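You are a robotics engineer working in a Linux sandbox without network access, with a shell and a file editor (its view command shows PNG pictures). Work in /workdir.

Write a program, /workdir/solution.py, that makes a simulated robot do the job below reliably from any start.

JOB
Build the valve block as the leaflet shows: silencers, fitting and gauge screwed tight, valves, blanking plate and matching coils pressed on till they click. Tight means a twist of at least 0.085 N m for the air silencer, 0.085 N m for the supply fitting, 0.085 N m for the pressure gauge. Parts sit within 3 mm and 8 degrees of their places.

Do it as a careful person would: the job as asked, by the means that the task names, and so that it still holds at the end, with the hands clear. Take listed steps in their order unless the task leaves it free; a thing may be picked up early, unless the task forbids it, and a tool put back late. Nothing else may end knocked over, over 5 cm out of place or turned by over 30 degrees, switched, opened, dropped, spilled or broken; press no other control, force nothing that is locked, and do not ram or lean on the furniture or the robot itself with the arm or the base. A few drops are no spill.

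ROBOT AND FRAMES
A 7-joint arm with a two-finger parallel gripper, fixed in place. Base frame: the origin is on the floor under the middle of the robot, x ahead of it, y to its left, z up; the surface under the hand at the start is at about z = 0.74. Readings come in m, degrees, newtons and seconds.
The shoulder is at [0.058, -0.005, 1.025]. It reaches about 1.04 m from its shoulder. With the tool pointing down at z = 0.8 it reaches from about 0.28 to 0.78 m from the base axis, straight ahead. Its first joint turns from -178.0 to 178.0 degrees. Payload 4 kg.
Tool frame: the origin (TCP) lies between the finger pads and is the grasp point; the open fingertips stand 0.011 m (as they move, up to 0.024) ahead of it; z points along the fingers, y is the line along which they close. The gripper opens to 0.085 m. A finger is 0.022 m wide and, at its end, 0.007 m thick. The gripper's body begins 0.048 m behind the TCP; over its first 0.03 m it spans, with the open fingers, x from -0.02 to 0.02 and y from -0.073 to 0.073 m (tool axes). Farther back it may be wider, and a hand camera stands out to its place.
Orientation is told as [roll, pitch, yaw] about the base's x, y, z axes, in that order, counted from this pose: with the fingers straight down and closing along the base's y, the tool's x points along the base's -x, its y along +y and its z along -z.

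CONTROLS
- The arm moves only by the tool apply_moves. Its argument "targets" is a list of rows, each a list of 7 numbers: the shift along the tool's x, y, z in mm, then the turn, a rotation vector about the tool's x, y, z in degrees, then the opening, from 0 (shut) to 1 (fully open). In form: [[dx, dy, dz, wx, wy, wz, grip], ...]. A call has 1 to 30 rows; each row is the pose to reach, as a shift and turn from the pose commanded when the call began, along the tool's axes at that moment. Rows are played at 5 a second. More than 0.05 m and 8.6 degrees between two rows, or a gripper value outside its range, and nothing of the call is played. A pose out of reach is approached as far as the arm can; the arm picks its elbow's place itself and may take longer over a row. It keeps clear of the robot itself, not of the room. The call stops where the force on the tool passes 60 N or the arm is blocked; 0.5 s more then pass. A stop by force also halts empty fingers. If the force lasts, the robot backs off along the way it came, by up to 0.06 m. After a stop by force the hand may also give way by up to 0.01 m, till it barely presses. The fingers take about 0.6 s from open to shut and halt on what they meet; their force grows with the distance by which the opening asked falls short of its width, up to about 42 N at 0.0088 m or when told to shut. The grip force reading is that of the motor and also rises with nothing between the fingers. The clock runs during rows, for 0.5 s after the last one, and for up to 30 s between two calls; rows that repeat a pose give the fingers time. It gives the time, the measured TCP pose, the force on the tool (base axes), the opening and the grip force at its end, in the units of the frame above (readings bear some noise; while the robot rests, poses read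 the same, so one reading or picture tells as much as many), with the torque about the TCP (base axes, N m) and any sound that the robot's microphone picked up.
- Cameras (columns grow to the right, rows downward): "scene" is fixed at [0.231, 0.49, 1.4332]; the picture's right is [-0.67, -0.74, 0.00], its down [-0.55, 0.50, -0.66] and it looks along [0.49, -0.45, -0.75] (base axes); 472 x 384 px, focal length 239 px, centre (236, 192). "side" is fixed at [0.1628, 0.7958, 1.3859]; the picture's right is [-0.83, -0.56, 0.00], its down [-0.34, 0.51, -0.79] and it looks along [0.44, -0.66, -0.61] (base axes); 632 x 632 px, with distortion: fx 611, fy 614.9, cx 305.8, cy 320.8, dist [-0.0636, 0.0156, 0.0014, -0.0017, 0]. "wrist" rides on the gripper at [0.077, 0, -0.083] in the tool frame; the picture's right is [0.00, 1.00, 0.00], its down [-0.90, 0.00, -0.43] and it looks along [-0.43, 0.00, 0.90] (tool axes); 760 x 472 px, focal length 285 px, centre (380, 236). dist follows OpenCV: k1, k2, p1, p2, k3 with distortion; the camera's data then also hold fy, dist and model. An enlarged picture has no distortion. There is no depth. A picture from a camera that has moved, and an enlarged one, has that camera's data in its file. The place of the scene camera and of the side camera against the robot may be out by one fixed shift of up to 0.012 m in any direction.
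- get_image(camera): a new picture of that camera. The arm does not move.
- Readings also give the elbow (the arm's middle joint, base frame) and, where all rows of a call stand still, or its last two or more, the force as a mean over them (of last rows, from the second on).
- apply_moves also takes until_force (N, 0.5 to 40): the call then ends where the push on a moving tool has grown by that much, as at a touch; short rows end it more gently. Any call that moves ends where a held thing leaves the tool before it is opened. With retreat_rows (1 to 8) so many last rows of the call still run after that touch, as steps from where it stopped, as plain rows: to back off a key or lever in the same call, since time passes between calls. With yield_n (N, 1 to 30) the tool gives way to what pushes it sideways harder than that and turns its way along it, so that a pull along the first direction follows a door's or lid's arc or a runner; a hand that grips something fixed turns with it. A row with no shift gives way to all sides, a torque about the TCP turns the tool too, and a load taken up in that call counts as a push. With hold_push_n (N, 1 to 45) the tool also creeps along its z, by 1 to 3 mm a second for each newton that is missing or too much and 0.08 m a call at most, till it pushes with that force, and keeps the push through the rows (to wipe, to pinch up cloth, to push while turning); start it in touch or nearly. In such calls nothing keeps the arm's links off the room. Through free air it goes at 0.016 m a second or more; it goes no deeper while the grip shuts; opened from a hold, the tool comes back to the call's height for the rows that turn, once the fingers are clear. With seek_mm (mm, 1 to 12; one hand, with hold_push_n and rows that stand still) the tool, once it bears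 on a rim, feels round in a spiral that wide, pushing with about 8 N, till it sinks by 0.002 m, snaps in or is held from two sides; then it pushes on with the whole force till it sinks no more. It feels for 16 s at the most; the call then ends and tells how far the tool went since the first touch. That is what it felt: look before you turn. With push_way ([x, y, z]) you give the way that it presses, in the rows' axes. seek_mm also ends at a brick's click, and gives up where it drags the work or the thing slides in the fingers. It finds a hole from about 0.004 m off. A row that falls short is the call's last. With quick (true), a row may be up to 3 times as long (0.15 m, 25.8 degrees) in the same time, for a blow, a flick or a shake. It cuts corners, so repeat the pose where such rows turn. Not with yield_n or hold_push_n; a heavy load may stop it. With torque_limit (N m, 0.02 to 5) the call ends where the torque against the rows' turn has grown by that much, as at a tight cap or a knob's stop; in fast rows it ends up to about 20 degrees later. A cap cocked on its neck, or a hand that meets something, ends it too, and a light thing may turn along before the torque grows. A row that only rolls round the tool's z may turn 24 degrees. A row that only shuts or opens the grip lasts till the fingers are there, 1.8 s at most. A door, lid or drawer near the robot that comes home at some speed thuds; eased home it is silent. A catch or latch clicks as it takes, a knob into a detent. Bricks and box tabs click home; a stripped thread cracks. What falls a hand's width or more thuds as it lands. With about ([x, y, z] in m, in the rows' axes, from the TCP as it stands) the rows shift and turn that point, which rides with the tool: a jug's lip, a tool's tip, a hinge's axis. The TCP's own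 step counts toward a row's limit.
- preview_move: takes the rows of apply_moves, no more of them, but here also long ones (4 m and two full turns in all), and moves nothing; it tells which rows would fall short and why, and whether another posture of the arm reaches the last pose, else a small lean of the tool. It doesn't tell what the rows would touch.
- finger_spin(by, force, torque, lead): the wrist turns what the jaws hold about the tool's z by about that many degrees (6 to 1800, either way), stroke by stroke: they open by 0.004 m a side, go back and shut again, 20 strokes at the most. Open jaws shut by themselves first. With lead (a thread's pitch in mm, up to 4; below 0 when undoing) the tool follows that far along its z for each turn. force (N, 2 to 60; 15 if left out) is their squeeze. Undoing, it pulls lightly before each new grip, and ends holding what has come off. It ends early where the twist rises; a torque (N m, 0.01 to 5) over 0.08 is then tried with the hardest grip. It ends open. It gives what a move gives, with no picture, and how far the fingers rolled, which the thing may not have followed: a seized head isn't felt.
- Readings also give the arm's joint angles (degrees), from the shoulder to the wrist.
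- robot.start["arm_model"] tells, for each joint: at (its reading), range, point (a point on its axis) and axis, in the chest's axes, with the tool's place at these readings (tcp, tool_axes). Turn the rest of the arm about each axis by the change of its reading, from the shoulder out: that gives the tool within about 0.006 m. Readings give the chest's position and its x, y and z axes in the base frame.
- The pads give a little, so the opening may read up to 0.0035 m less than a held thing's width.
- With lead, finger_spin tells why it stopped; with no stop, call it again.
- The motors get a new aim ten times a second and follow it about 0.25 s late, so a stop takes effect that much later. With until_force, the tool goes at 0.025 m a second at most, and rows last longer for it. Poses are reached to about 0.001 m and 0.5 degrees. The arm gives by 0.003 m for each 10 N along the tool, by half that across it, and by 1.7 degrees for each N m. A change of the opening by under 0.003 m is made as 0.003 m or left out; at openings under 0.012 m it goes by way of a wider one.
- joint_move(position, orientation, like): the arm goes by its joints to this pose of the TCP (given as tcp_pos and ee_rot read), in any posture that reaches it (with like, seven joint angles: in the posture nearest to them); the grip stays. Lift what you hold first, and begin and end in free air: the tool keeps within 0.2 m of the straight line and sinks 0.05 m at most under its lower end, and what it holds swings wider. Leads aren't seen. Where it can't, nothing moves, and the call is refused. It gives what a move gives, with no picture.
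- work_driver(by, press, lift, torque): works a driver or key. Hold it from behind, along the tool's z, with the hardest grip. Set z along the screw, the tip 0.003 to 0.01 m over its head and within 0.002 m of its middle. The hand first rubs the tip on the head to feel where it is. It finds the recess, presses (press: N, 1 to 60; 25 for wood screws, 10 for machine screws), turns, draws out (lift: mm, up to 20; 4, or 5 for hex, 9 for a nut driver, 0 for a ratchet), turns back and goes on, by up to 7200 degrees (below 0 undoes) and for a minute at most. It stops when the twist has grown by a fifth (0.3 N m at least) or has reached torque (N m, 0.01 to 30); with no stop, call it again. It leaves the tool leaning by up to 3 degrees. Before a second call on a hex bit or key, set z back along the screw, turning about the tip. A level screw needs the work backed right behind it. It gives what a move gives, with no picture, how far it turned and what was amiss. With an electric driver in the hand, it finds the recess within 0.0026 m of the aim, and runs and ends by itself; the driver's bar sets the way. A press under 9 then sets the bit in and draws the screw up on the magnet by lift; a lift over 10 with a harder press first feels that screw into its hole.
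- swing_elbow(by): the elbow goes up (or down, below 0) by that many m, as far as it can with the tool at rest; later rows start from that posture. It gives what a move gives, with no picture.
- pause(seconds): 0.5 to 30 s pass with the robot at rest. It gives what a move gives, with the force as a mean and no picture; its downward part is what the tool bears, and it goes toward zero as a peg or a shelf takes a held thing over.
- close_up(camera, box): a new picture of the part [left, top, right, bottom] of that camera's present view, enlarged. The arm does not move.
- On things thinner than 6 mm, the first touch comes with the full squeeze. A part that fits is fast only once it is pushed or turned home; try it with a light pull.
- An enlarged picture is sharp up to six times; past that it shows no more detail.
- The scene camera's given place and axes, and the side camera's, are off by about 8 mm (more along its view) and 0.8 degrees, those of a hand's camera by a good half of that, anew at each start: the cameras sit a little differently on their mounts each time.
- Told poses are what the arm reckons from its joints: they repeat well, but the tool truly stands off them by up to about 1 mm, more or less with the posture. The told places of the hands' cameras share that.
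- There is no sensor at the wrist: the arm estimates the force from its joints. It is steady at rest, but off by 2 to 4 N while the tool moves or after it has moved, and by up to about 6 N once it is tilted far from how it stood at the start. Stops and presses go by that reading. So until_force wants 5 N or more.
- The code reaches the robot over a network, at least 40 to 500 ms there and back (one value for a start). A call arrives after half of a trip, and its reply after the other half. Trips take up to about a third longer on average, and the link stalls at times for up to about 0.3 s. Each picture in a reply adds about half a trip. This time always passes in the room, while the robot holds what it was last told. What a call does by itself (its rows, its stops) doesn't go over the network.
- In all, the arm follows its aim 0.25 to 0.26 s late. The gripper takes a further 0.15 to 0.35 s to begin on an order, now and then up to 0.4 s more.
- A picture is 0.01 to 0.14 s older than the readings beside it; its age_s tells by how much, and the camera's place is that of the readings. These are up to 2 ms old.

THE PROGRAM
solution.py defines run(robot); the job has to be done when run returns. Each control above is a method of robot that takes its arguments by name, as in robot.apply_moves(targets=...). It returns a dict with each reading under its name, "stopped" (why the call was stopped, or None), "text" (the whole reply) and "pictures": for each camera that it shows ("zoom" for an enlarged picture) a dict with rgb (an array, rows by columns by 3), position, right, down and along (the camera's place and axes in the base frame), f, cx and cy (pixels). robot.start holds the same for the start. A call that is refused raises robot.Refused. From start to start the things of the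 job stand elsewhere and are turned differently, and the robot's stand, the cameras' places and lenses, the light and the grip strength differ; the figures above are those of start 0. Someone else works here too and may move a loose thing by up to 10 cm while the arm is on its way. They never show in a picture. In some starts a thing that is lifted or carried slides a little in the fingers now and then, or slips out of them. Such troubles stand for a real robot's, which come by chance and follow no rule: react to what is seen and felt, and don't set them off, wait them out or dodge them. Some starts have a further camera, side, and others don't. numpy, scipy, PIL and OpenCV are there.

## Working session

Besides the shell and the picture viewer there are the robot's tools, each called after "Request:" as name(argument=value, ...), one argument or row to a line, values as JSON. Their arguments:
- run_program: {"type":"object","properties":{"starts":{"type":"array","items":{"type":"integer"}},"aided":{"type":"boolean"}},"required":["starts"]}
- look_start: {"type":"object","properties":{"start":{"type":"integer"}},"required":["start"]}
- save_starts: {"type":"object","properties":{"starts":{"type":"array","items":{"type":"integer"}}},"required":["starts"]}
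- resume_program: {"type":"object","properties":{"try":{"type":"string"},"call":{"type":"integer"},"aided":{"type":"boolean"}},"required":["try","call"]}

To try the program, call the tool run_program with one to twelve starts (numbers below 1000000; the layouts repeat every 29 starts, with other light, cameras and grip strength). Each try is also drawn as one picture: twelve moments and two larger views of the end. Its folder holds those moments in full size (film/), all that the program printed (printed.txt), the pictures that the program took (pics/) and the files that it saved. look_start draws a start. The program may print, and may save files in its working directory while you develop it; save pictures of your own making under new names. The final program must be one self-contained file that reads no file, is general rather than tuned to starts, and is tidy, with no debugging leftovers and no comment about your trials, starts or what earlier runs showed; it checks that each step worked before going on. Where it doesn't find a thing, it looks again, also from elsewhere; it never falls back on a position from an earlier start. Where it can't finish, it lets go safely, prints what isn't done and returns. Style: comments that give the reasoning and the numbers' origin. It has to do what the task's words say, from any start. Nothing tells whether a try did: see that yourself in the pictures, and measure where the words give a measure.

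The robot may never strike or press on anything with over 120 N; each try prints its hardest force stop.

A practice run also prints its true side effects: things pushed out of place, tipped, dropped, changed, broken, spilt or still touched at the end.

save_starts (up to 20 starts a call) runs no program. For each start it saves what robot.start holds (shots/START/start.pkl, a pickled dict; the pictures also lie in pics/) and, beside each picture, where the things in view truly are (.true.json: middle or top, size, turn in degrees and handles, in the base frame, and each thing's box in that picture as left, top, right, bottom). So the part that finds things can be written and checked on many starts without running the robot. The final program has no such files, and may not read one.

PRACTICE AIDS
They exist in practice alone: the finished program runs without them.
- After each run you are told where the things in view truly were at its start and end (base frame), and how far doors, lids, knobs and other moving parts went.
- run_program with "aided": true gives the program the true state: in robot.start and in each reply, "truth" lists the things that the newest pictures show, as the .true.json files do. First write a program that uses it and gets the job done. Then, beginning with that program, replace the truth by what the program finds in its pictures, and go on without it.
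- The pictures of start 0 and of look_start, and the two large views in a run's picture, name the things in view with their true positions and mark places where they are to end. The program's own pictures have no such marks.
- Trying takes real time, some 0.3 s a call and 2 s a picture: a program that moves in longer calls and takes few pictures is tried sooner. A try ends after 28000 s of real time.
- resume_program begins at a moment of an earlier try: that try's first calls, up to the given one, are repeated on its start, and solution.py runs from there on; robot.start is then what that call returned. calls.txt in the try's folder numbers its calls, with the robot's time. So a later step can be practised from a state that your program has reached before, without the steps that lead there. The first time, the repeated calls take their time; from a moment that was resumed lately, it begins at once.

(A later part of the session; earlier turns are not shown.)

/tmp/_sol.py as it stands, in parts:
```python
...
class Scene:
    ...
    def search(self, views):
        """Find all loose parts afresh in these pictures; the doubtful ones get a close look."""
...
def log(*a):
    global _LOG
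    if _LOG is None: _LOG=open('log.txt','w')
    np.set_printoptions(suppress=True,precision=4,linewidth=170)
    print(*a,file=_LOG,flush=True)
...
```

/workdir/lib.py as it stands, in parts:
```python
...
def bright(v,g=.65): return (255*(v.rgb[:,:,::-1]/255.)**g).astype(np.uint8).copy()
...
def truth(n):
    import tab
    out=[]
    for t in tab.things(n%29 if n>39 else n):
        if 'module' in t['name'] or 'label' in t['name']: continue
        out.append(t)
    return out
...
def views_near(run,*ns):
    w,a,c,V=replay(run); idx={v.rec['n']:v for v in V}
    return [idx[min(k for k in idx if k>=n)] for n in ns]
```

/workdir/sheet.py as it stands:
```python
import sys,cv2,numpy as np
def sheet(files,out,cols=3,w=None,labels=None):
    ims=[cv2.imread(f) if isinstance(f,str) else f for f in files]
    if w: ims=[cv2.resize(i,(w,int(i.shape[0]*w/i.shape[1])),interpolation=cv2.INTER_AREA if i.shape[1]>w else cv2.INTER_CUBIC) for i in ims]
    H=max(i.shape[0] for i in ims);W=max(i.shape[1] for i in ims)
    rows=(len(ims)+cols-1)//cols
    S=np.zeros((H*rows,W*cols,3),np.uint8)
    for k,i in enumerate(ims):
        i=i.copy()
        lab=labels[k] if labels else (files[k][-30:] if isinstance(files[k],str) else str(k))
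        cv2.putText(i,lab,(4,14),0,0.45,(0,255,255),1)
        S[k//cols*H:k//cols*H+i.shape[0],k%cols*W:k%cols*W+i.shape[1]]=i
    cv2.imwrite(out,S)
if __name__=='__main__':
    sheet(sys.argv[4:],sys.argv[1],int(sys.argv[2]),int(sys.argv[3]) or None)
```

```bash
cd /workdir && cat src/80_hands.py src/90_job.py
```

```text
# ---------------------------------------------------------------- picking, placing and fastening

# The task asks for 0.085 N m.  The fingers begin to slip on the silencer's cone at 0.2 to 0.3 N m.
TORQUE = 0.15
PITCH = 1.3                 # mm; a G 1/4 thread has 1.34
PUSHES = (22, 32, 42)       # N; push fits take up to 30, and the force reading may be off by 6


class Hands:
    """Carries out the planner's moves and checks each stage."""

    def __init__(self, scene, planner):
        self.scene, self.planner = scene, planner
        self.camera, self.arm, self.world = scene.camera, scene.arm, scene.world

    def go_near(self, T, q):
        found = self.arm.kin.reach(T, q)
        if not found:
            raise Trouble("the place is out of reach")
        self.arm.travel(*found)

    def go_straight(self, T, **options):
        return self.arm.line((self.arm.kin.reach(T, self.arm.q) or [T])[0], **options)

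    def back_off(self, by, **options):
        return self.go_straight(shifted(self.arm.T, by), **options)

    def grip(self, name, grasp, q):
        """Close the fingers on a part where it lies."""
        arm, world = self.arm, self.world
        shape, T = world.shape(name), world.poses[name]
        tool = T @ grasp.tool
        back = -Planner.BACK * tool[:3, 2]
        self.planner.tried.append(tool)
        arm.grip(self.planner.room(name, tool, grasp)[1])
        self.go_near(shifted(tool, back), q)
        # A last look, from the very posture of the grasp: it may have been moved in the meantime.
        guess = best_fit(name, [T], leeway(1.5, 0.1, 0.1, 2), [self.camera.take_of(carry(T, shape.corners))])
        log("pre-grasp", name, round(guess.support, 2), round(guess.seen, 2), (guess.moved / ([MM] * 3 + [DEG] * 3)).round(1))  # DEV
        seen = same_roll(guess.T, T) if family(name) in ROUND_GRIPS else guess.T
        if guess.support < (0.5 if name == "fitting" else 0.62) or gap(seen, T)[1] > 10 * DEG:
            raise Trouble(f"the {name} is not as it was")
        world.poses[name], tool = seen, seen @ grasp.tool
        self.go_straight(shifted(tool, 0.5 * back))
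        if not arm.line(tool, until_force=10):
            raise Trouble(f"the fingers met something on their way to the {name}")
        opening = arm.opening
        arm.grip(0)
        if not -5 * MM < arm.width - grasp.width < 3 * MM:      # the pads give by up to 3.5 mm
            arm.grip(opening)
            raise Trouble(f"the {name} was not gripped as planned")
        arm.held, arm.hold, arm.held_width, arm.clicked = name, inverse(grasp.tool), arm.width, False
        del world.poses[name]

    def pick(self, move):
        self.grip(move.name, move.grasp, move.pick)
        self.back_off(0.03 * Z, speed=0.06)

    def check_hold(self, view):
        """Measure how the part sits in the fingers; between flat pads it can slide and tip.

        One picture tells depth and tilt only to about 2 mm and 2 degrees.  The grasp itself is surer
        than that, so the picture's word on these is taken only where it differs by more.
        """
        arm, name, hold = self.arm, self.arm.held, self.arm.hold
        sigma = np.array([1.5 * MM, 1.5 * MM, 3 * MM, 0.1 * DEG, 5 * DEG, 0.1 * DEG])
        firm = best_fit(name, [hold], leeway(1.5, 0.02, 0.02, 0.02), [view], True)
        free = best_fit(name, [hold], sigma, [view], True)
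        if free.support < (0.6 if name == "fitting" else 0.8):
            slides = [pose(turn(Y, a * DEG), (x * MM, 0, z * MM)) @ hold for x in (-6, 0, 6) for z in (0, 7) for a in (-16, 0, 16)]
            free = max(free, best_fit(name, slides, 2 * sigma, [view], True), key=lambda g: g.support)
        firm_hold, free_hold = (same_roll(g.T, hold) if family(name) in ROUND_GRIPS else g.T for g in (firm, free))
        off, askew = gap(firm_hold, free_hold)
        has_slid = free.support > firm.support + 0.15 or free.support > firm.support and (off > 3 * MM or askew > 3 * DEG)
        arm.hold = view.hold = free_hold if has_slid else firm_hold
        log("hold", name, "SLID" if has_slid else "", round(firm.support, 2), round(free.support, 2), round(free.seen, 2), ((firm_hold - hold)[:3, 3] / MM).round(1), ((free_hold - hold)[:3, 3] / MM).round(1), (rotvec(free_hold[:3, :3] @ hold[:3, :3].T) / DEG).round(1))  # DEV

    def hover(self, move):
        """Bring the held part over its place and line it up by a picture of both.  Gives its pose there."""
        arm, world, shape = self.arm, self.world, self.world.shape(move.name)
        above = (travel_in(move.name, move.block) + Planner.HOVER) * Z
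        for _ in range(3):
            T = move.destination
            self.go_near(shifted(T @ inverse(arm.hold), above), move.place)
            view = self.camera.take_of(np.vstack([carry(arm.T @ arm.hold, shape.corners), carry(T, shape.corners)]),
                                       0.03 if move.block else 0.008)
            self.check_hold(view)
            if not move.block:
                break
            was = world.poses[move.block]
            block = Guess(move.block, was, leeway(1.5, 0.02, 0.02, 0.3))
            fit([block], [view], (3, 2, 1.2, 0.8))
            log("block", move.block, round(block.support, 2), round(block.seen, 2), (block.moved / ([MM] * 3 + [DEG] * 3)).round(1))  # DEV
            if block.support > 0.5:
                T = block.T @ inverse(was) @ T
                break
            self.scene.locate_block(move.block)
            move.destination = world.poses[move.block] @ inverse(was) @ T
            if gap(move.destination, T)[0] < 1.5 * MM:      # it is where it was, only hard to see from above
                self.go_near(shifted(move.destination @ inverse(arm.hold), above), move.place)
                break
        else:
            raise Trouble(f"the {move.block} is not as it was")
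        tool = T @ inverse(arm.hold)
        self.planner.tried.append(tool)
        if gap(tool, T @ move.grasp.tool)[1] > 30 * DEG or world.hand_room(tool, arm.width, floor=False) < 0:
            raise Trouble(f"the {move.name} has slid too far in the fingers")
        return T

    def height(self, T):
        """How far the held part is above its pose T."""
        return (self.arm.measured @ self.arm.hold - T)[2, 3]

    def lower(self, move, T):
        """Bring the part down until it bears on something."""
        tool = T @ inverse(self.arm.hold)
        self.go_straight(shifted(tool, (travel_in(move.name, move.block) + 4 * MM) * Z))
        self.arm.line(shifted(tool, -0.5 * MM * Z), until_force=7)
        log("lowered", move.name, move.block, round(self.height(T) / MM, 1))  # DEV

    def push_down(self, force, rows, **options):
        self.arm.line(rest=rows, hold_push_n=force, push_way=(-self.arm.T[2, :3]).tolist(), **options)

    def feel_for_hole(self, T):
        """Circle on the rim until the part drops in.  Gives T moved to where that was."""
        arm = self.arm
        self.push_down(10, 2, seek_mm=4)
        arm.relax()
        log("felt", round(self.height(T) / MM, 1), ((arm.measured @ arm.hold - T)[:2, 3] / MM).round(1))  # DEV
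        return shifted(T, (arm.measured @ arm.hold - T)[:3, 3] * [1, 1, 0])

    def let_go(self, name, T):
        arm = self.arm
        arm.held, self.world.poses[name] = None, T
        arm.grip(self.planner.room(name, arm.T, Grasp(None, arm.held_width))[1])
        self.back_off(-Planner.BACK * arm.T[:3, 2])

    def enter(self, move, went_in):
        """Bring the held part to its place, by sight and then by feel.  Gives its pose there.

        `went_in` tries and tells whether it is in.
        """
        for _ in range(3):
            T = self.hover(move)
            self.lower(move, T)
            if went_in(T):
                return T
            T = self.feel_for_hole(T)
            if went_in(T):
                return T
            self.go_straight(shifted(T @ inverse(self.arm.hold), (travel_in(move.name, move.block) + Planner.HOVER) * Z), speed=0.06)
        raise Trouble(f"the {move.name} did not go into its place")

    def put(self, move):
        """Lay the held part on the bench or stand it in its holder (on the rim it would be 8 mm high)."""
        self.let_go(move.name, self.enter(move, lambda T: not move.block or self.height(T) < 4 * MM))

    def press(self, T):
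        """Push the held part home, harder each time, until it clicks.  Tells whether it is fast."""
        arm, limit = self.arm, 12 * MM
        for force in PUSHES:
            if not arm.clicked and self.height(T) < limit:
                self.push_down(force, 10)
                log("pressed", arm.held, force, round(self.height(T) / MM, 1), arm.force, arm.clicked)  # DEV
                arm.relax()
            limit = 5.5 * MM        # what has not begun to go in stands on a rim; more force is no use there
        return arm.clicked or self.height(T) < 2 * MM and self.resists_pull()

    def resists_pull(self):
        """A light pull: aiming 6 mm higher pulls with some 5 N, less than the manifold weighs."""
        arm, before = self.arm, self.arm.measured
        arm.line(shifted(before, 6 * MM * Z), speed=0.02, rest=3)
        rise = (arm.measured - before)[2, 3]
        log("pulled", round(rise / MM, 1), arm.force)  # DEV
        arm.line(before, speed=0.02)
        return rise < 2.5 * MM

    def screw(self, name, T):
        """Spin the part that stands in its hole until it is tight."""
        arm = self.arm
        arm.held, self.world.poses[name] = None, T
        tight = 0
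        for by in (1440, 360, 360, 360, 360):       # it takes about three turns
            arm.call("finger_spin", by=by, force=15, torque=TORQUE, lead=PITCH)
            arm.opening = arm.width
            tight += "torque asked for" in (arm.reply["stopped"] or "")
            if tight == 2:      # the second try shows that the first stop was the seat
                break
        log("screwed", name, tight, round(self.height(T) / MM, 1))  # DEV
        self.back_off(-Planner.BACK * arm.T[:3, 2])
        if tight < 2:
            raise Trouble(f"the {name} did not come tight")

    def recover(self):
        """After any trouble: get the hand empty and into free air."""
        arm, world = self.arm, self.world
        if arm.held and arm.clicked:        # it is fast, and lifting it would lift the manifold
            self.let_go(arm.held, arm.T @ arm.hold)
        for _ in range(2):
            if arm.held:
                try:
                    self.back_off(0.03 * Z, speed=0.06)
                    move = self.planner.set_down()
                    if move:
                        self.put(move)
                except Trouble as trouble:
                    print(f"While setting down: {trouble}.")
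                    log("TROUBLE setting down", trouble)  # DEV
        if arm.held:        # the last way: straight down until it bears on something
            name, arm.held = arm.held, None
            arm.line(pose(arm.T[:3, :3], np.r_[arm.T[:2, 3], BENCH_Z]), until_force=6)
            self.let_go(name, arm.T @ arm.hold)
        if world.hand_room(arm.T, arm.width) < 0.012:
            self.back_off(-Planner.BACK * arm.T[:3, 2])


# ---------------------------------------------------------------- the job

def seat(x, y, top):
    """A part's pose on what takes it, from the place (mm) of the hole or stem and the height it rests at."""
    return pose(None, np.array([x, y, top]) * MM)


# The leaflet's steps in their order: part -> (what takes it, its pose on that).  The ports with the
# coloured rings face the front; the valves stand with their stems to the rear.
STATIONS = {"blue": -13, "red": 27, "yellow": 67}
STEPS = {name: ("manifold", seat(x, y, 32 - 8)) for name, x, y in
         [("silencer 1", -110, 26), ("silencer 2", -110, -26), ("fitting", -60, -26), ("gauge", -60, 24),
          *((colour + " valve", x, 0) for colour, x in STATIONS.items()), ("plate", 107, 0)]}
STEPS.update({colour + " coil": (colour + " valve", seat(0, 22, 38)) for colour in STATIONS})


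class Job:
    TRIES = 14      # for each part; up to three are regular moves

    def __init__(self, robot):
        self.world = World()
        self.arm = Arm(robot, self.world)
        self.camera = Camera(self.arm)
        self.scene = Scene(self.camera)
        self.planner = Planner(self.arm)
        self.hands = Hands(self.scene, self.planner)

    def goal(self, name):
        block, on_block = STEPS[name]
        return self.world.poses[block] @ on_block

    def has_entered(self, name):
        """Whether the part already stands in its hole or on its stem."""
        T, goal = self.world.poses[name], self.goal(name)
        off = (T - goal)[:3, 3]
        askew = gap(T, goal)[1] if family(name) == "valve" else angle_between(T[:3, 2], Z)
        return np.hypot(*off[:2]) < 3 * MM and off[2] < travel_in(name, STEPS[name][0]) and askew < 8 * DEG

    def fasten(self, name, move):
        """Screw or press the held part home; with a move, it is first carried to its place."""
        hands, T = self.hands, same_roll(self.goal(name), self.arm.T @ self.arm.hold)
        if family(name) in THREADED:
            if move:    # it drops about 4 mm into the hole before the thread bears
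                T = hands.enter(move, lambda T: hands.height(T) < 6.2 * MM)
            hands.screw(name, T)
        else:
            if move:
                T = hands.enter(move, hands.press)
            elif not hands.press(T):
                raise Trouble(f"the {name} did not click")
            hands.let_go(name, T)

    def inspect(self, name):
        """Look at a fastened part from where the hand is and from higher up, and if in doubt from two more sides."""
        world, shape = self.world, self.world.shape(name)
        world.poses[name] = self.goal(name)
        world.fitted.append(name)
        try:
            views = [self.camera.take_of(carry(self.goal(name), shape.corners), 0.03)] + self.scene.locate_block("manifold")
            if not self.scene.sits_right(name, *STEPS[name], views):
                views = self.scene.views_of(world.middle(name), shape.radius + 0.05, ignore=[name])
                if not self.scene.sits_right(name, *STEPS[name], views):
                    raise Trouble(f"the {name} does not sit right")
        except Trouble:
            world.fitted.remove(name)
            raise

    def advance(self, name):
        """Look for the part and make one move toward fitting it."""
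        block = STEPS[name][0]
        self.scene.locate(name)
        log("== at", name, self.world.middle(name), round(angle_between(self.world.poses[name][:3, 2], Z) / DEG))  # DEV
        if self.has_entered(name):
            picks = self.planner.picks(name, [0])
            if not picks:
                raise Trouble(f"there is no room to take the {name}")
            self.hands.grip(name, picks[0][1][0], picks[0][2])
            move = None
        else:
            move = self.planner.next_move(name, self.goal(name), block)
            if move.name != name:       # a neighbour is in the way
                self.scene.locate(move.name)
                move = self.planner.to_bench(move.name, avoid=self.world.middle(name)) or move
            log("== move", move.name, "->", move.block, "cost", round(move.cost, 1), "lean", round(angle_between(move.grasp.tool[:3, 2], -Z) / DEG), "w", round(move.grasp.width / MM), move.destination[:3, 3])  # DEV
            self.hands.pick(move)
            if move.block != block:
                self.hands.put(move)
                return
        self.fasten(name, move)
        self.inspect(name)

    def fit_part(self, name):
        troubles, self.planner.tried = 0, []
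        for _ in range(self.TRIES):
            checkpoint(self, name)  # DEV
            try:
                if troubles:        # something round it may not be as it is thought to be
                    self.scene.locate_block("manifold")
                if troubles >= 3:
                    troubles = 0
                    self.scene.search(self.scene.scan())
                self.advance(name)
                if name in self.world.fitted:
                    return
            except Trouble as trouble:
                log("TROUBLE", trouble)  # DEV
                reason, troubles = trouble, troubles + 1
                self.hands.recover()
        raise Trouble(f"the {name} could not be fitted" + (f" ({reason})" if troubles else ""))

    def doubtful(self):
        """The parts that do not sit right, seen from three sides and, if need be, from close by."""
        scene, world = self.scene, self.world
        views = scene.views_of(world.middle("manifold"), 0.12, 3, ["manifold", *world.fitted], 0.4)
        return [name for name in STEPS if not scene.sits_right(name, *STEPS[name], views)
                and not scene.sits_right(name, *STEPS[name], scene.views_of(world.middle(name), 0.07, ignore=[name]))]

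    def build(self):
        """Fit the parts in their order, check the whole, and go over what the check finds."""
        for _ in range(2):
            for name in STEPS:
                if name not in self.world.fitted:
                    self.fit_part(name)
            checkpoint(self, "final")  # DEV
            doubtful = self.doubtful()
            log("== final", doubtful)  # DEV
            self.world.fitted = [name for name in self.world.fitted if name not in doubtful]
            if not doubtful:
                return


def run(robot):
    robot = _Resumed(robot) if RESUME else robot  # DEV
    job = Job(robot)
    job.scene.survey = (lambda: restore(job)) if RESUME else job.scene.survey  # DEV
    try:
        job.scene.survey()
        job.build()
    except Trouble as trouble:
        print(f"Giving up: {trouble}.")
    missing = [name for name in STEPS if name not in job.world.fitted]
    print("Not done: " + ", ".join(missing) if missing else "The valve block is built.")
```

```bash
cd /workdir && cat dev.py lib.py build.py ed.py lg.sh lg2.sh t2.py show.py; ls runs | tail -20; df -h . | tail -1
```

```text
import pickle as _pickle, time as _time
_LOG=None; _N=[0]; _T0=_time.time()
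def log(*a):
    global _LOG
    if _LOG is None: _LOG=open('log.txt','w')
    np.set_printoptions(suppress=True,precision=4,linewidth=170)
    print(*a,file=_LOG,flush=True)
def log_call(control,arguments,reply,goal):
    _N[0]+=1
    extra=[l for l in reply['text'].split('\n') if not l.startswith(('t:','tcp_pos','ee_rot','force:','moment:','gripper_width','grip_force','joint angles','elbow','chest','joints allow','mean force','truth'))]
    a={k:v for k,v in arguments.items() if k not in('targets','position','orientation','like')}
    e='' if goal is None else 'err%s'%((np.array(reply['tcp_pos'])-goal[:3,3])*1000).round(1)
    log(f"  #{_N[0]} t={reply['t']} {control} {len(arguments.get('targets',[])) or ''} {a or ''} p={reply['tcp_pos']} r={reply['ee_rot']} F={reply['force']} w={reply['gripper_width']*1000:.1f} gf={reply['grip_force']} {e} q={np.round(reply['joint angles']).astype(int).tolist()}",' | '.join(extra))
PICS=[]
def log_picture(camera,picture):
    _N[0]+=1
    ok,b=cv2.imencode('.png',picture['rgb'])
    rec=dict(n=_N[0],pic={k:v for k,v in picture.items() if k!='rgb'},png=b,width=camera.arm.width,fix=camera.fix.copy(),poses={k:v.copy() for k,v in camera.world.poses.items()},held=camera.arm.held,hold=camera.arm.hold,bench=camera.world.bench,colour=camera.bench_colour)
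    with open('views.pkl','ab') as f: _pickle.dump(rec,f)
    PICS.append(_N[0]); log(f'  #{_N[0]} picture {len(PICS)-1} f={picture["f"]} real={_time.time()-_T0:.0f}')
VERBOSE=3
RESUME=None
class _Resumed:
    def __init__(s,robot): s._r=robot; s.start={**robot.start,**RESUME['start']}; _N[0]=RESUME['n']; s.start['pictures']['wrist']['rgb']=np.zeros(RESUME['shape'],np.uint8)
    def __getattr__(s,k): return getattr(s._r,k)
def checkpoint(job,label):
    w=job.world; s=job.arm.robot.start; p=dict(s['pictures']['wrist']); p['rgb']=np.zeros_like(p['rgb'])
    st=dict(n=_N[0],label=label,poses=dict(w.poses),fitted=list(w.fitted),bench=w.bench,fix=job.camera.fix,colour=job.camera.bench_colour,T=job.arm.T,opening=job.arm.opening,q=job.arm.q,
            start={**{k:s[k] for k in('arm_model','chest axes','chest position')},'pictures':{'wrist':p}})
    p['rgb']=np.broadcast_to(np.uint8(0),p['rgb'].shape); st['start']['pictures']['wrist']={k:v for k,v in p.items() if k!='rgb'}; st['shape']=p['rgb'].shape
    with open('states.pkl','ab') as f: _pickle.dump(st,f)
    log('== checkpoint',_N[0],label)
def restore(job,st=None):
    st=st or RESUME; w=job.world; w.poses=dict(st['poses']); w.fitted=list(st['fitted']); w.bench=st['bench']; job.camera.fix=st['fix']; job.camera.bench_colour=st['colour']; job.arm.T=st['T']; job.arm.opening=st['opening']
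    job.scene.set_fences()
import sys,pickle,time
sys.path.insert(0,'/workdir')
from build import source
open('/tmp/_sol.py','w').write(source())
exec(compile(source(),'/tmp/_sol.py','exec'))
from sheet import sheet
np.set_printoptions(suppress=True,precision=4,linewidth=170)
def log(*a): print(*a)
class FakeRobot:
    class Refused(Exception): pass
    def __init__(s,n): s.start=pickle.load(open(f'/workdir/shots/{n}/start.pkl','rb'))
def load_views(run,cam):
    out=[]; import glob
    f=open(glob.glob(f'/workdir/runs/{run}/views.pkl')[0],'rb')
    while True:
        try: r=pickle.load(f)
        except EOFError: return out
        v=View(cam,dict(r['pic'],rgb=cv2.imdecode(r['png'],1)),r['width']); v.rec=r; out.append(v)
def bright(v,g=.65): return (255*(v.rgb[:,:,::-1]/255.)**g).astype(np.uint8).copy()
def setup(n,run='008'):
    r=FakeRobot(n%29 if n>39 else n); w=World(); a=Arm(r,w); c=Camera(a)
    V=load_views(f'{run}_start{n}',c)
    return w,a,c,V
def yaw_of(T): return math.degrees(math.atan2(T[1,0],T[0,0]))
def draw(v,gs,im=None,g=.75):
    im=bright(v,g) if im is None else im
    for q in gs:
        P=visible_edges(q.shape,q.placed(v),v.eye)[0]
        for u in v.project(P):
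            if v.shows(u): cv2.circle(im,tuple((u*16).astype(int).tolist()),10,(255,0,255),-1,cv2.LINE_AA,4)
    return im
def truth(n):
    import tab
    out=[]
    for t in tab.things(n%29 if n>39 else n):
        if 'module' in t['name'] or 'label' in t['name']: continue
        out.append(t)
    return out
def fixs(c): return np.r_[c.fix[:3,3]/MM,rotvec(c.fix[:3,:3])/DEG].round(2)
TN={'silencer':'air silencer','fitting':'supply fitting','gauge':'pressure gauge','plate':'blanking plate','manifold':'valve manifold'}
def tname(name):
    k=World.kind(name); return TN.get(k,k.replace(' coil',' solenoid coil'))
def err(g,tr):
    m=carry(g.T,g.shape.middle); c=[t for t in tr if t['name']==tname(g.name)]
    if not c: return 'no truth',m.round(3)
    t=min(c,key=lambda t:np.linalg.norm(m-t['centre']))
    return ((m-t['centre'])/MM).round(1).tolist(),round(math.degrees(math.acos(g.T[2,2]))),t['tilt']
def paintmap(v):
    p=v.paints(); col={'blue':(255,80,0),'red':(0,0,255),'gold':(0,220,255),'black':(60,0,60),'bench':(90,110,120),'chrome':(255,255,255)}
    return np.clip(sum(p[k][...,None]*np.array(c) for k,c in col.items()),0,255).astype(np.uint8)
def replay(run):
    """views with the world as it was when each was taken"""
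    n=int(run.split('start')[1].split('_')[0]); r=FakeRobot(n%29); w=World(); a=Arm(r,w); c=Camera(a); V=load_views(run,c)
    for v in V: v.held,v.hold=v.rec['held'],v.rec['hold']
    return w,a,c,V
def at(v):
    c=v.camera; c.fix=v.rec['fix']; c.world.poses=dict(v.rec['poses']); c.world.bench=v.rec['bench']; c.bench_colour=v.rec['colour']; return v
def overlay(v,g=.6,extra=(),hand=False,keep=False):
    if not keep: at(v)
    im=bright(v,g); G=[Guess(k,T,LOOSE) for k,T in v.camera.world.poses.items()]+([Guess(v.held,v.hold,LOOSE,True)] if v.held else [])
    for q in G+list(extra):
        P=visible_edges(q.shape,q.placed(v),v.eye)[0]; P=P[~v.hidden(P,[q.name])]
        for u in v.project(P): cv2.circle(im,tuple((u*16).astype(int).tolist()),9,(0,255,0) if q in extra else (255,0,255),-1,cv2.LINE_AA,4)
    if hand:
        for s in Hand.at(v.width).pads[::2]:
            for u in v.project(carry(v.tool,s.edges(1*MM)[:,:3])):
                if v.shows(u): cv2.circle(im,tuple((u*16).astype(int).tolist()),9,(255,255,0),-1,cv2.LINE_AA,4)
    return im
import build as _b
def job_at(run,n):
    """a Job restored at a checkpoint, without a robot"""
    st=[x for x in _b.states(run) if x['n']==n][-1]
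    s=int(run.split('start')[1].split('_')[0]); r=FakeRobot(s%29); r.start={**r.start,**{k:v for k,v in st['start'].items() if k!='pictures'}}
    j=Job(r); restore(j,st); j.arm.q=st['q']; j.arm.width=st['opening']; return j
def views_near(run,*ns):
    w,a,c,V=replay(run); idx={v.rec['n']:v for v in V}
    return [idx[min(k for k in idx if k>=n)] for n in ns]
import sys,glob,re,pickle,base64,zlib
def source(final=False,extra=()):
    parts=[open(f).read() for f in sorted(glob.glob('/workdir/src/*.py'))]
    s=''.join(parts)
    if final: return ''.join(l for l in s.splitlines(True) if not l.rstrip().endswith('# DEV'))
    return s+'\n'+open('/workdir/dev.py').read()+''.join('\n'+open(f).read() for f in extra)
def states(run):
    import os
    out=[]
    if not os.path.exists(f'runs/{run}/states.pkl'): return out
    f=open(f'runs/{run}/states.pkl','rb')
    while True:
        try: out.append(pickle.load(f))
        except EOFError: return out
if __name__=='__main__':
    a=sys.argv[1:]; s=source('--final' in a,[f for f in a if f.endswith('.py')])
    if '--resume' in a:
        run,n=a[a.index('--resume')+1:][:2]; n=int(n)
        st=[x for x in states(run) if x['n']==n][-1]
        s+='\nimport base64,zlib\nRESUME=_pickle.loads(zlib.decompress(base64.b64decode(%r)))\n'%base64.b64encode(zlib.compress(pickle.dumps(st))).decode()
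    compile(s,'solution.py','exec'); open('/workdir/solution.py','w').write(s); print(len(s.splitlines()),'lines')
def sub(f,a,b,cnt=1):
    f=_f(f); s=open(f).read(); assert a in s,(f,a); open(f,'w').write(s.replace(a,b) if cnt==0 else s.replace(a,b,cnt))
def between(f,a,b,new):
    f=_f(f); s=open(f).read(); i=s.index(a); j=s.index(b,i) if b else len(s); open(f,'w').write(s[:i]+new+s[j:])
def _f(f):
    import glob
    return glob.glob(f'/workdir/src/{f}_*.py')[0] if isinstance(f,int) else f
#!/bin/bash
# lg.sh run : high-level log
grep -v -E "^  #[0-9]+ (picture|t=[0-9.]+ (joint_move|apply_moves))|^[a-z 12]+ \[(\(|\])" runs/$1/log.txt | sed -E 's/ q=\[[^]]*\]//; s/\{.by.: ([0-9]+)[^}]*\}/\1/; s/the twist at the wrist rose to the torque asked for/TIGHT/; s/ gf=[0-9.]+//; s/fingers rolled/rolled/; s/ +/ /g' | cut -c1-${2:-200}
#!/bin/bash
# lg2.sh run from to : call-level log between call numbers
awk -v a=$2 -v b=$3 '{ if ($1 ~ /^#[0-9]+$/) n=substr($1,2)+0; if (n>=a && n<=b) print }' runs/$1/log.txt | grep -v -E "^  #[0-9]+ picture|^[a-z 12]+ \[(\(|\])" | sed -E 's/ q=\[[^]]*\]//; s/the force on the tool changed by as much as was asked/FORCE/; s/, .push_way.*\]\}/}/; s/; the commanded pose.*//; s/ gf=[0-9.]+//; s/apply_moves/am/; s/joint_move/jm/; s/ +/ /g' | cut -c1-${4:-260}
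from lib import *
import lib; lib.log=lambda *a:0
for n in map(int,sys.argv[1:]):
    w,a,c,V=setup(n); w.bench,w.poses,c.bench_colour,G=pickle.load(open(f'close008_{n}.pkl','rb')); Scene(c).set_fences()
    for k in PARTS:
        T=w.poses[k]
        if 'coil' in k: T=flat_pose(*T[:2,3],.74,0)
        low=carry(T,w.shape(k).corners)[:,2].min()
        w.poses[k]=shifted(T,Z*(.74-low)) if low<.7415 else T
    P=Planner(a)
    for name,(block,S) in STEPS.items():
        goal=w.poses[block]@S; t=time.time(); out=[]
        for k in range(5):
            try: m=P.next_move(name,goal,block)
            except Trouble as e: out.append('NONE'); break
            out.append(f'{m.name if m.name!=name else ""}>{m.block} {m.cost:.1f} {angle_between(m.grasp.tool[:3,2],-Z)/DEG:.0f}'); w.poses[m.name]=m.destination
            if m.block==block: break
        print(n,name,out,round(time.time()-t,1))
        w.poses[name]=goal; w.fitted.append(name)
from lib import *
# show.py run cols width idx...   (idx like 12, 12p = paint map, 12r = raw, 12h = with hand)
w,a,c,V=replay(sys.argv[1]); ims=[]
for s in sys.argv[4:]:
    v=V[int(s.rstrip('prh'))]; at(v)
    ims.append(paintmap(v) if s[-1]=='p' else bright(v,.6) if s[-1]=='r' else overlay(v,hand=s[-1]=='h'))
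sheet(ims,'v/a.png',int(sys.argv[2]),int(sys.argv[3]),labels=sys.argv[4:])
008_start10
008_start12
008_start21
008_start3
008_start5
009_start14
009_start26
010_start26
011_start26
012_start0
012_start14
012_start26
013_start0
013_start1
013_start10
013_start14
013_start2
013_start26
013_start3
013_start5
/dev/vda        252G  4.0G   78G   5% /
```

```bash
cd /workdir && grep -h REFUSED runs/013*/log.txt | sed -E 's/ +/ /g' | cut -c1-330 | sort | uniq -c | sort -rn | head -30; grep -n -B3 -A3 "stopped on its way" runs/013_start14/log.txt | cut -c1-400
```

```text
     22 REFUSED joint_move {'position': [0.4, -0.15, 1.22], 'like': [-25.69, -14.28, 0.21, 95.49, -3.41, 66.38, 6.37]} it found no way there; nothing moved
      1 REFUSED joint_move {'position': [0.62, -0.19, 0.9], 'like': [-17.12, 34.55, -12.84, 97.77, 50.43, 35.6, 15.71]} it found no way there; nothing moved
      1 REFUSED joint_move {'position': [0.6, -0.21, 0.85], 'like': [-34.45, 37.31, -20.39, 104.44, 49.12, 18.59, 11.43]} it found no way there; nothing moved
      1 REFUSED joint_move {'position': [0.53, 0.26, 0.9], 'like': [8.27, 29.81, -32.98, 108.63, 51.36, 28.97, 29.32]} it found no way there; nothing moved
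      1 REFUSED joint_move {'position': [0.53, 0.26, 0.86], 'like': [8.21, 35.89, -34.22, 106.5, 53.58, 31.54, 29.82]} it found no way there; nothing moved
      1 REFUSED joint_move {'position': [0.5, 0.24, 0.85], 'like': [52.92, 40.65, -2.43, 109.28, 67.8, 51.45, 39.91]} it found no way there; nothing moved
577-TROUBLE the blue valve slipped out of the fingers
578-== checkpoint 422 blue valve
579-  #423 t=1146.2 joint_move   p=[0.4973, -0.4335, 0.7919] r=[-0.3, 44.8, 86.7] F=[0.1, 0.2, 0.1] w=0.0 gf=26.7 err[ -0.    0.2 -60.7] q=[-17, 53, 15, 96, 68, 32, -129] stopped: the held thing left the tool; the commanded pose is now the measured one
580:TROUBLE the arm was stopped on its way
581-  #424 t=1147.2 apply_moves 2  p=[0.4991, -0.4019, 0.8237] r=[-0.3, 44.8, 86.8] F=[1.1, -2.5, -0.5] w=0.0 gf=27.4 err[ 0.2 -0.1 -0.1] q=[-14, 48, 13, 99, 65, 36, -127] 
582-== checkpoint 424 blue valve
583-  #425 t=1149.2 joint_move   p=[0.5376, -0.2429, 0.8876] r=[-14.9, 40.0, 63.4] F=[-0.3, -1.6, -0.7] w=0.0 gf=27.3 err[0.1 0.5 0.4] q=[2, 41, 9, 95, 47, 54, -138] 
```

```bash
cd /workdir && for f in runs/013*/log.txt; do grep -B2 REFUSED $f | grep -v "^--" | sed -E 's/ F=.* q=/ q=/; s/ +/ /g' | cut -c1-230 | awk '!s[$0]++' | head -14; echo; done; python3 - <<'E'
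import re,glob,numpy as np
Q=[]
for f in glob.glob('/workdir/runs/01[23]*/log.txt'):
    for l in open(f):
        if 'joint_move' in l and ' q=[' in l: Q.append(eval(re.search(r' q=(\[[^]]*\])',l).group(1)))
Q=np.array(Q); print(len(Q)); m=(Q[:,6]>0)&(Q[:,6]<45)&(Q[:,5]>0); print(m.sum()); m2=m&(Q[:,4]>45); print(m2.sum()); print(Q[m2][:20])
print(Q[Q[:,1]<-8][:30])
E
```

```text
 #356 t=1112.1 apply_moves 3 p=[0.5646, -0.2701, 0.7905] r=[-0.1, 45.1, 179.8] q=[-46, 47, -4, 117, 57, -33, -16] 
 #357 t=1114.3 joint_move p=[0.5647, -0.2699, 0.8508] r=[-0.2, 44.9, 180.0] q=[-51, 39, -11, 116, 70, -25, -31] 
REFUSED joint_move {'position': [0.6, -0.21, 0.85], 'like': [-34.45, 37.31, -20.39, 104.44, 49.12, 18.59, 11.43]} it found no way there; nothing moved
 #358 t=1117.1 joint_move p=[0.5643, -0.2692, 0.8978] r=[-0.2, 44.8, 179.9] q=[-55, 33, -16, 115, 86, -21, -48] 
REFUSED joint_move {'position': [0.62, -0.19, 0.9], 'like': [-17.12, 34.55, -12.84, 97.77, 50.43, 35.6, 15.71]} it found no way there; nothing moved



 #269 t=676.6 apply_moves 3 p=[0.5644, 0.2743, 0.8118] r=[0.0, 45.5, -114.7] q=[8, 46, -3, 112, 80, -35, -31] 
 #270 t=678.4 joint_move p=[0.5641, 0.2742, 0.864] r=[0.0, 45.5, -114.7] q=[8, 39, -3, 112, 90, -34, -44] 
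REFUSED joint_move {'position': [0.53, 0.26, 0.86], 'like': [8.21, 35.89, -34.22, 106.5, 53.58, 31.54, 29.82]} it found no way there; nothing moved
 #271 t=679.9 joint_move p=[0.5645, 0.2737, 0.9043] r=[0.1, 45.5, -114.7] q=[9, 34, -2, 110, 99, -35, -55] 
REFUSED joint_move {'position': [0.53, 0.26, 0.9], 'like': [8.27, 29.81, -32.98, 108.63, 51.36, 28.97, 29.32]} it found no way there; nothing moved
 #272 t=683.4 joint_move p=[0.4408, 0.2135, 0.8544] r=[29.6, 3.3, -74.6] q=[20, 24, -17, 134, 116, 15, -42] 
REFUSED joint_move {'position': [0.5, 0.24, 0.85], 'like': [52.92, 40.65, -2.43, 109.28, 67.8, 51.45, 39.91]} it found no way there; nothing moved



 #1 t=3.3 joint_move p=[0.4456, -0.2336, 1.0815] r=[-9.6, -4.8, 52.9] q=[-21, 12, 17, 88, -9, 71, -88] 
 #2 t=6.4 joint_move p=[0.4242, -0.1902, 1.1503] r=[-18.6, 11.0, 104.0] q=[-20, -2, 12, 93, -6, 68, -41] 
REFUSED joint_move {'position': [0.4, -0.15, 1.22], 'like': [-25.69, -14.28, 0.21, 95.49, -3.41, 66.38, 6.37]} it found no way there; nothing moved
 #3 t=7.6 joint_move p=[0.4236, -0.191, 1.1807] r=[-18.6, 10.9, 103.9] q=[-20, -2, 12, 88, -6, 74, -42] 
 #4 t=9.1 joint_move p=[0.4236, -0.1908, 1.2407] r=[-18.5, 10.9, 103.9] q=[-20, -1, 12, 75, -6, 85, -42] 
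 #5 t=12.3 joint_move p=[0.4033, -0.1474, 1.2401] r=[0.0, 32.6, 160.2] q=[-24, -14, 1, 91, -3, 70, 6] 
 #6 t=14.0 joint_move p=[0.4035, -0.1471, 1.32] r=[0.0, 32.6, 160.1] q=[-24, -10, 2, 73, -3, 84, 5] 
 #7 t=14.9 joint_move p=[0.4033, -0.1471, 1.3199] r=[0.0, 32.6, 160.1] q=[-24, -10, 2, 73, -3, 84, 5] 
 #8 t=16.3 joint_move p=[0.4033, -0.1462, 1.2698] r=[0.0, 32.6, 160.1] q=[-24, -13, 2, 85, -3, 75, 5] 
 #9 t=17.2 joint_move p=[0.4033, -0.1463, 1.2701] r=[0.0, 32.6, 160.1] q=[-24, -13, 2, 85, -3, 75, 5] 
 #11 t=19.6 joint_move p=[0.4034, -0.1461, 1.3398] r=[0.0, 32.6, 160.1] q=[-23, -9, 2, 68, -3, 88, 5] 
 #12 t=20.5 joint_move p=[0.4025, -0.1466, 1.3396] r=[0.0, 32.6, 160.1] q=[-23, -9, 2, 68, -3, 88, 5] 
 #13 t=22.0 joint_move p=[0.4029, -0.147, 1.3797] r=[0.0, 32.6, 160.1] q=[-23, -5, 3, 56, -3, 96, 5] 
 #14 t=22.8 joint_move p=[0.4027, -0.1469, 1.3797] r=[0.0, 32.6, 160.1] q=[-23, -5, 3, 57, -3, 96, 5] 


2706
656
16
[[ 27  47  -3 118  75  50  20]
 [ 22  38  -3 118  71  51  32]
 [-11  57  -2  83  51  65  43]
 [ 15  13 -21 128  49  15  25]
 [ 40  14 -14 132  69  36  14]
 [ 54  47  -1 110  73  48  31]
 [ 53  45  -2 110  72  48  35]
 [ 54  49   0 110  75  47  30]
 [-18  48  -1  93  64  51   2]
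 [ 28  46  -3 119  75  49  20]
 [ 23  38  -3 118  71  50  32]
 [-11  57  -1  83  50  64  44]
 [ 37  35  -4 111  55  49   9]
 [-18  43 -47 104  46  26  37]
 [ 89  44  -3 118  75  46  27]
 [ 86  36  -2 116  69  46  41]]
[[-25 -14   1  95  -3  66   6]
 [ -3 -18   0  97   0  68   1]
 [ 18 -14  -1  96   3  67  -5]
 [ 42 -16  -1  96   6  68 -11]
 [ 59 -12  -2  94   6  66 -12]
 [ 30 -20  -4  99   0  74   1]
 [ -2 -19   2 100  -7  80  24]
 [ 27 -15  38 118  -6  48 118]
 [ 12 -10  25  96   7  70 -46]
 [  8 -17  22  96  10  67  -7]
 [ 14 -18  10  98   8  68  -8]
 [ 19 -14   0  96   2  67  -5]
 [ 42 -16   0  96   5  68 -10]
 [ 59 -11  -2  93   6  66 -12]
 [ 28 -18   0  99  -2  74   2]
 [ -6 -12   7  97 -11  79  23]
 [-26 -14   0  95  -3  67   6]
 [ -3 -18   0  97   0  68   0]
 [ 18 -14  -1  96   2  66  -4]
 [ 42 -16   0  96   6  67 -10]
 [ 59 -11  -2  93   6  66 -12]
 [ 23 -21  -2 100  -2  76   6]
 [-21 -13   2  97 -10  82  35]
 [ 27 -15  38 118  -6  48 117]
 [  9 -17  22  96  10  67  -7]
 [ 15 -19  10  98   8  67  -8]
 [ 19 -14   0  96   2  67  -4]
 [ 41 -16   0  96   5  68 -10]
 [ 59 -11  -2  93   6  66 -12]
 [ 31 -18   2 100  -1  69   2]]
```

```bash
cd /workdir && ./lg.sh 013_start2 170 | grep -n -i -E "fitting|trouble" | head -60
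```

```text
10:== move silencer 1 -> fitting holder cost 1.2 lean 52 w 16 [0.6723 0.2898 0.7471]
13:block fitting holder 1.0 0.1 [-1.7 -0.6 -0. 0. 0. -0.1]
14:lowered silencer 1 fitting holder -0.5
30:== move silencer 2 -> fitting holder cost 1.7 lean 60 w 16 [0.6123 0.2897 0.7471]
33:block fitting holder 0.77 0.78 [-1. 1.6 -0. 0. 0. 0.1]
34:lowered silencer 2 fitting holder -1.1
48:== checkpoint 166 fitting
49:== at fitting [0.5375 0.0759 0.7487] 90
50:== move fitting -> fitting holder cost 3.0 lean 60 w 20 [0.6723 0.2898 0.7471]
51:pre-grasp fitting 0.95 1.0 [ 1.8 -1.3 0. 0. 0. -0.2]
52:TROUBLE the fitting slipped out of the fingers
53:== checkpoint 235 fitting
55:TROUBLE the fitting was not found
56:== checkpoint 290 fitting
58:TROUBLE the fitting was not found
59:== checkpoint 352 fitting
61:TROUBLE the fitting was not found
62:== checkpoint 438 fitting
64:TROUBLE the fitting was not found
65:== checkpoint 486 fitting
67:TROUBLE the fitting was not found
68:== checkpoint 534 fitting
70:TROUBLE the fitting was not found
71:== checkpoint 624 fitting
73:TROUBLE the fitting was not found
74:== checkpoint 668 fitting
76:TROUBLE the fitting was not found
77:== checkpoint 712 fitting
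79:TROUBLE the fitting was not found
80:== checkpoint 806 fitting
82:TROUBLE the fitting was not found
83:== checkpoint 854 fitting
85:TROUBLE the fitting was not found
86:== checkpoint 903 fitting
88:TROUBLE the fitting was not found
89:== checkpoint 997 fitting
91:TROUBLE the fitting was not found
```

```bash
cd /workdir && awk '/== checkpoint 166/,/== checkpoint 290/' runs/013_start2/log.txt | sed -E 's/ q=\[[^]]*\]//; s/ +/ /g' | cut -c1-210 | head -60
```

```text
== checkpoint 166 fitting
 #167 t=529.9 joint_move p=[0.6287, 0.2512, 0.977] r=[0.0, 8.0, 149.8] F=[-1.0, 1.6, -0.6] w=24.2 gf=0.0 err[-0.7 0.5 -0.4] 
 #168 picture 50 f=1504.9 real=643
 #169 t=533.7 joint_move p=[0.6497, 0.1484, 0.973] r=[-16.9, -16.7, 125.3] F=[0.3, 1.4, -0.8] w=24.2 gf=0.0 err[ 0.1 0.1 -0.1] 
 #170 picture 51 f=1703.6 real=646
fitting [(0.29, 0.4, [0.677, 0.22, 0.746], 72), (0.26, 0.36, [0.681, 0.218, 0.746], 48), (0.2, 0.26, [0.681, 0.239, 0.757], 95)]
 #171 t=537.6 joint_move p=[0.6205, 0.2182, 1.1032] r=[-0.1, 8.3, 180.0] F=[1.1, 1.2, -0.8] w=24.2 gf=0.0 err[-0.2 -0.1 0.8] 
 #172 picture 52 f=506.0 real=650
 #173 t=541.3 joint_move p=[0.6494, 0.0857, 1.082] r=[-16.8, -16.9, 125.0] F=[1.4, 0.6, -0.8] w=24.2 gf=0.1 err[-0.2 -0.1 0.7] 
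 #174 picture 53 f=633.6 real=653
fitting [(0.37, 0.41, [0.541, 0.078, 0.76], 176), (0.36, 0.41, [0.532, 0.073, 0.749], 99), (0.31, 0.33, [0.539, 0.078, 0.761], 177)]
 #175 t=545.9 joint_move p=[0.5989, -0.0683, 1.0939] r=[-21.9, -3.1, 133.1] F=[1.4, 1.7, -1.3] w=24.2 gf=0.0 err[-0.8 -0.4 -0.7] 
 #176 t=548.3 joint_move p=[0.5503, -0.221, 1.1075] r=[-18.5, 11.3, 141.0] F=[0.9, 2.7, -1.5] w=24.2 gf=0.0 err[0.4 0.1 0.3] 
 #177 t=550.6 joint_move p=[0.5001, -0.3753, 1.1196] r=[-7.0, 21.2, 152.6] F=[0.0, 2.0, -1.8] w=24.2 gf=0.2 err[-0.1 -1. -0.1] 
 #178 picture 54 f=787.1 real=659
 #179 picture 55 f=782.5 real=660
 #180 picture 56 f=782.5 real=661
 #181 t=554.5 joint_move p=[0.5183, -0.2341, 1.1261] r=[-6.1, 19.3, 177.8] F=[1.4, 1.9, -0.5] w=24.2 gf=0.0 err[-0.5 0.5 -0. ] 
 #182 picture 57 f=768.5 real=664
 #183 picture 58 f=768.5 real=665
 #184 picture 59 f=769.1 real=666
 #185 picture 60 f=769.1 real=667
 #186 t=558.9 joint_move p=[0.5215, -0.1236, 1.1281] r=[-0.4, 18.6, -168.1] F=[0.2, 3.1, -0.2] w=24.2 gf=0.0 err[-0.1 0.7 0.7] 
 #187 t=560.7 joint_move p=[0.5244, -0.0143, 1.1291] r=[5.2, 18.2, -153.4] F=[0.0, 2.1, -1.5] w=24.2 gf=0.1 err[-0. 0. -0.1] 
 #188 picture 61 f=796.4 real=670
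 #189 picture 62 f=796.7 real=670
 #190 picture 63 f=796.4 real=671
 #191 picture 64 f=796.4 real=672
 #192 picture 65 f=796.7 real=673
 #193 picture 66 f=796.4 real=674
 #194 t=566.7 joint_move p=[0.5244, 0.1101, 1.1292] r=[7.0, 14.9, -152.6] F=[0.1, 1.5, -1.6] w=24.2 gf=0.1 err[ 0. -0. -0.3] 
 #195 t=568.8 joint_move p=[0.5241, 0.2346, 1.1299] r=[10.6, 15.2, -152.2] F=[0.8, 1.8, -2.0] w=24.2 gf=0.0 err[-0.4 0.2 -0.1] 
 #196 picture 67 f=749.9 real=677
 #197 picture 68 f=749.9 real=678
 #198 picture 69 f=751.9 real=679
 #199 picture 70 f=752.5 real=681
 #200 t=573.4 joint_move p=[0.4994, 0.4015, 1.1193] r=[7.1, 21.3, -152.6] F=[0.7, 1.5, -0.3] w=24.2 gf=0.2 err[-0.2 0.2 -0.2] 
 #201 picture 71 f=785.2 real=683
 #202 picture 72 f=785.2 real=684
 #203 picture 73 f=787.1 real=685
blue valve [(0.78, 0.81, [0.769, -0.409, 0.75], 89), (0.65, 0.65, [0.769, -0.409, 0.75], 89), (0.65, 0.64, [0.769, -0.409, 0.75], 89)]
red valve [(0.8, 0.85, [0.529, -0.107, 0.75], 90), (0.69, 0.65, [0.529, -0.106, 0.756], 63), (0.68, 0.71, [0.529, -0.107, 0.75], 90)]
yellow valve [(0.76, 0.76, [0.568, -0.194, 0.749], 90), (0.76, 0.75, [0.568, -0.194, 0.749], 88), (0.69, 0.67, [0.568, -0.194, 0.749], 89)]
plate [(0.88, 0.95, [0.53, -0.284, 0.751], 2), (0.67, 0.66, [0.532, -0.286, 0.755], 64), (0.66, 0.68, [0.53, -0.283, 0.754], 49)]
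gauge [(0.88, 0.94, [0.582, 0.381, 0.759], 90), (0.88, 0.93, [0.582, 0.381, 0.759], 90), (0.45, 0.27, [0.575, 0.354, 0.76], 16)]
blue coil [(0.81, 0.93, [0.526, 0.122, 0.753], 0), (0.31, 0.22, [0.64, 0.065, 0.763], 3)]
red coil [(0.86, 0.92, [0.538, 0.003, 0.753], 2)]
yellow coil [(0.4, 0.34, [0.628, -0.014, 0.76], 7), (0.24, 0.36, [0.482, -0.211, 0.752], 99), (0.23, 0.12, [0.503, -0.218, 0.754], 9)]
fitting [(0.61, 0.73, [0.538, 0.075, 0.748], 92), (0.61, 0.72, [0.538, 0.075, 0.748], 92), (0.59, 0.68, [0.537, 0.076, 0.748], 90)]
yellow coil [(0.4, 0.34, [0.628, -0.014, 0.76], 7), (0.24, 0.36, [0.482, -0.211, 0.752], 99), (0.23, 0.12, [0.503, -0.218, 0.754], 9)]
 #204 t=607.1 joint_move p=[0.5225, 0.2744, 1.077] r=[4.1, 17.0, -171.2] F=[1.1, 2.6, -1.0] w=24.2 gf=0.1 err[-0.9 0. -0.1] 
 #205 t=608.9 joint_move p=[0.5477, 0.1461, 1.0352] r=[1.6, 12.5, 169.3] F=[0.7, 2.5, -0.4] w=24.2 gf=0.1 err[ 0.2 -0.4 -0. ] 
 #206 t=610.9 joint_move p=[0.5713, 0.0181, 0.9934] r=[0.1, 8.1, 149.9] F=[0.3, 1.8, -0.3] w=24.2 gf=0.1 err[-0.3 -0.6 0. ] 
 #207 picture 74 f=1547.9 real=758
 #208 t=614.6 joint_move p=[0.5634, 0.1029, 0.9619] r=[30.3, 6.8, -175.9] F=[-0.4, 1.0, -1.5] w=24.2 gf=0.1 err[ 0.5 -0.1 -0.2] 
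 #209 picture 75 f=1371.6 real=762
yellow coil [(0.45, 0.47, [0.627, -0.012, 0.76], 9), (0.34, 0.21, [0.628, -0.013, 0.761], 6)]
 #210 t=617.9 joint_move p=[0.5061, -0.0264, 0.9737] r=[14.8, 8.4, 153.0] F=[-0.7, 1.3, -0.9] w=24.2 gf=0.1 err[-0.2 0. 0.2] 
 #211 t=620.2 joint_move p=[0.4486, -0.1553, 0.9856] r=[-0.1, 8.0, 119.7] F=[0.8, 0.8, -0.3] w=24.2 gf=0.0 err[-0.6 -0.1 0.3] 
 #212 picture 76 f=1547.0 real=768
```

```bash
cd /workdir && awk '/== checkpoint 235/,/== checkpoint 290/' runs/013_start2/log.txt | grep -v "t=" | cut -c1-200 | head -12; python3 - <<'E'
from lib import *
V=views_near('013_start2',207,209,228,238,240,243,245)
print([v.rec['n'] for v in V])
sheet([bright(v,.7) for v in V[:6]],'v/a.png',3,620)
for t in truth(2):
    if 'coil' in t['name'] or 'holder' in t['name']: print(t['name'],t['centre'],t.get('tilt'))
E
```

```text
== checkpoint 235 fitting
  #238 picture 83 f=508.7 real=824
block found manifold [1.0, 0.99, 0.48, 0.1] 0.89 0.8 0.0
  #240 picture 84 f=1504.9 real=828
  #242 picture 85 f=1583.4 real=831
fitting [(0.49, 0.65, [0.628, 0.218, 0.744], 69), (0.43, 0.57, [0.628, 0.239, 0.75], 83), (0.42, 0.52, [0.603, 0.219, 0.743], 55)]
  #244 picture 86 f=585.2 real=835
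  #246 picture 87 f=597.0 real=837
fitting [(0.38, 0.48, [0.602, 0.276, 0.754], 78), (0.37, 0.48, [0.604, 0.275, 0.751], 66), (0.29, 0.37, [0.685, 0.301, 0.747], 76)]
  #251 picture 88 f=782.3 real=848
  #252 picture 89 f=782.3 real=849
  #254 picture 90 f=782.3 real=852
[207, 209, 228, 238, 240, 244, 246]
blue solenoid coil [0.527, 0.122, 0.753] 0
red solenoid coil [0.539, 0.003, 0.753] 0
yellow solenoid coil [0.483, -0.212, 0.753] 0
valve holder [0.678, -0.245, 0.747] 0
```

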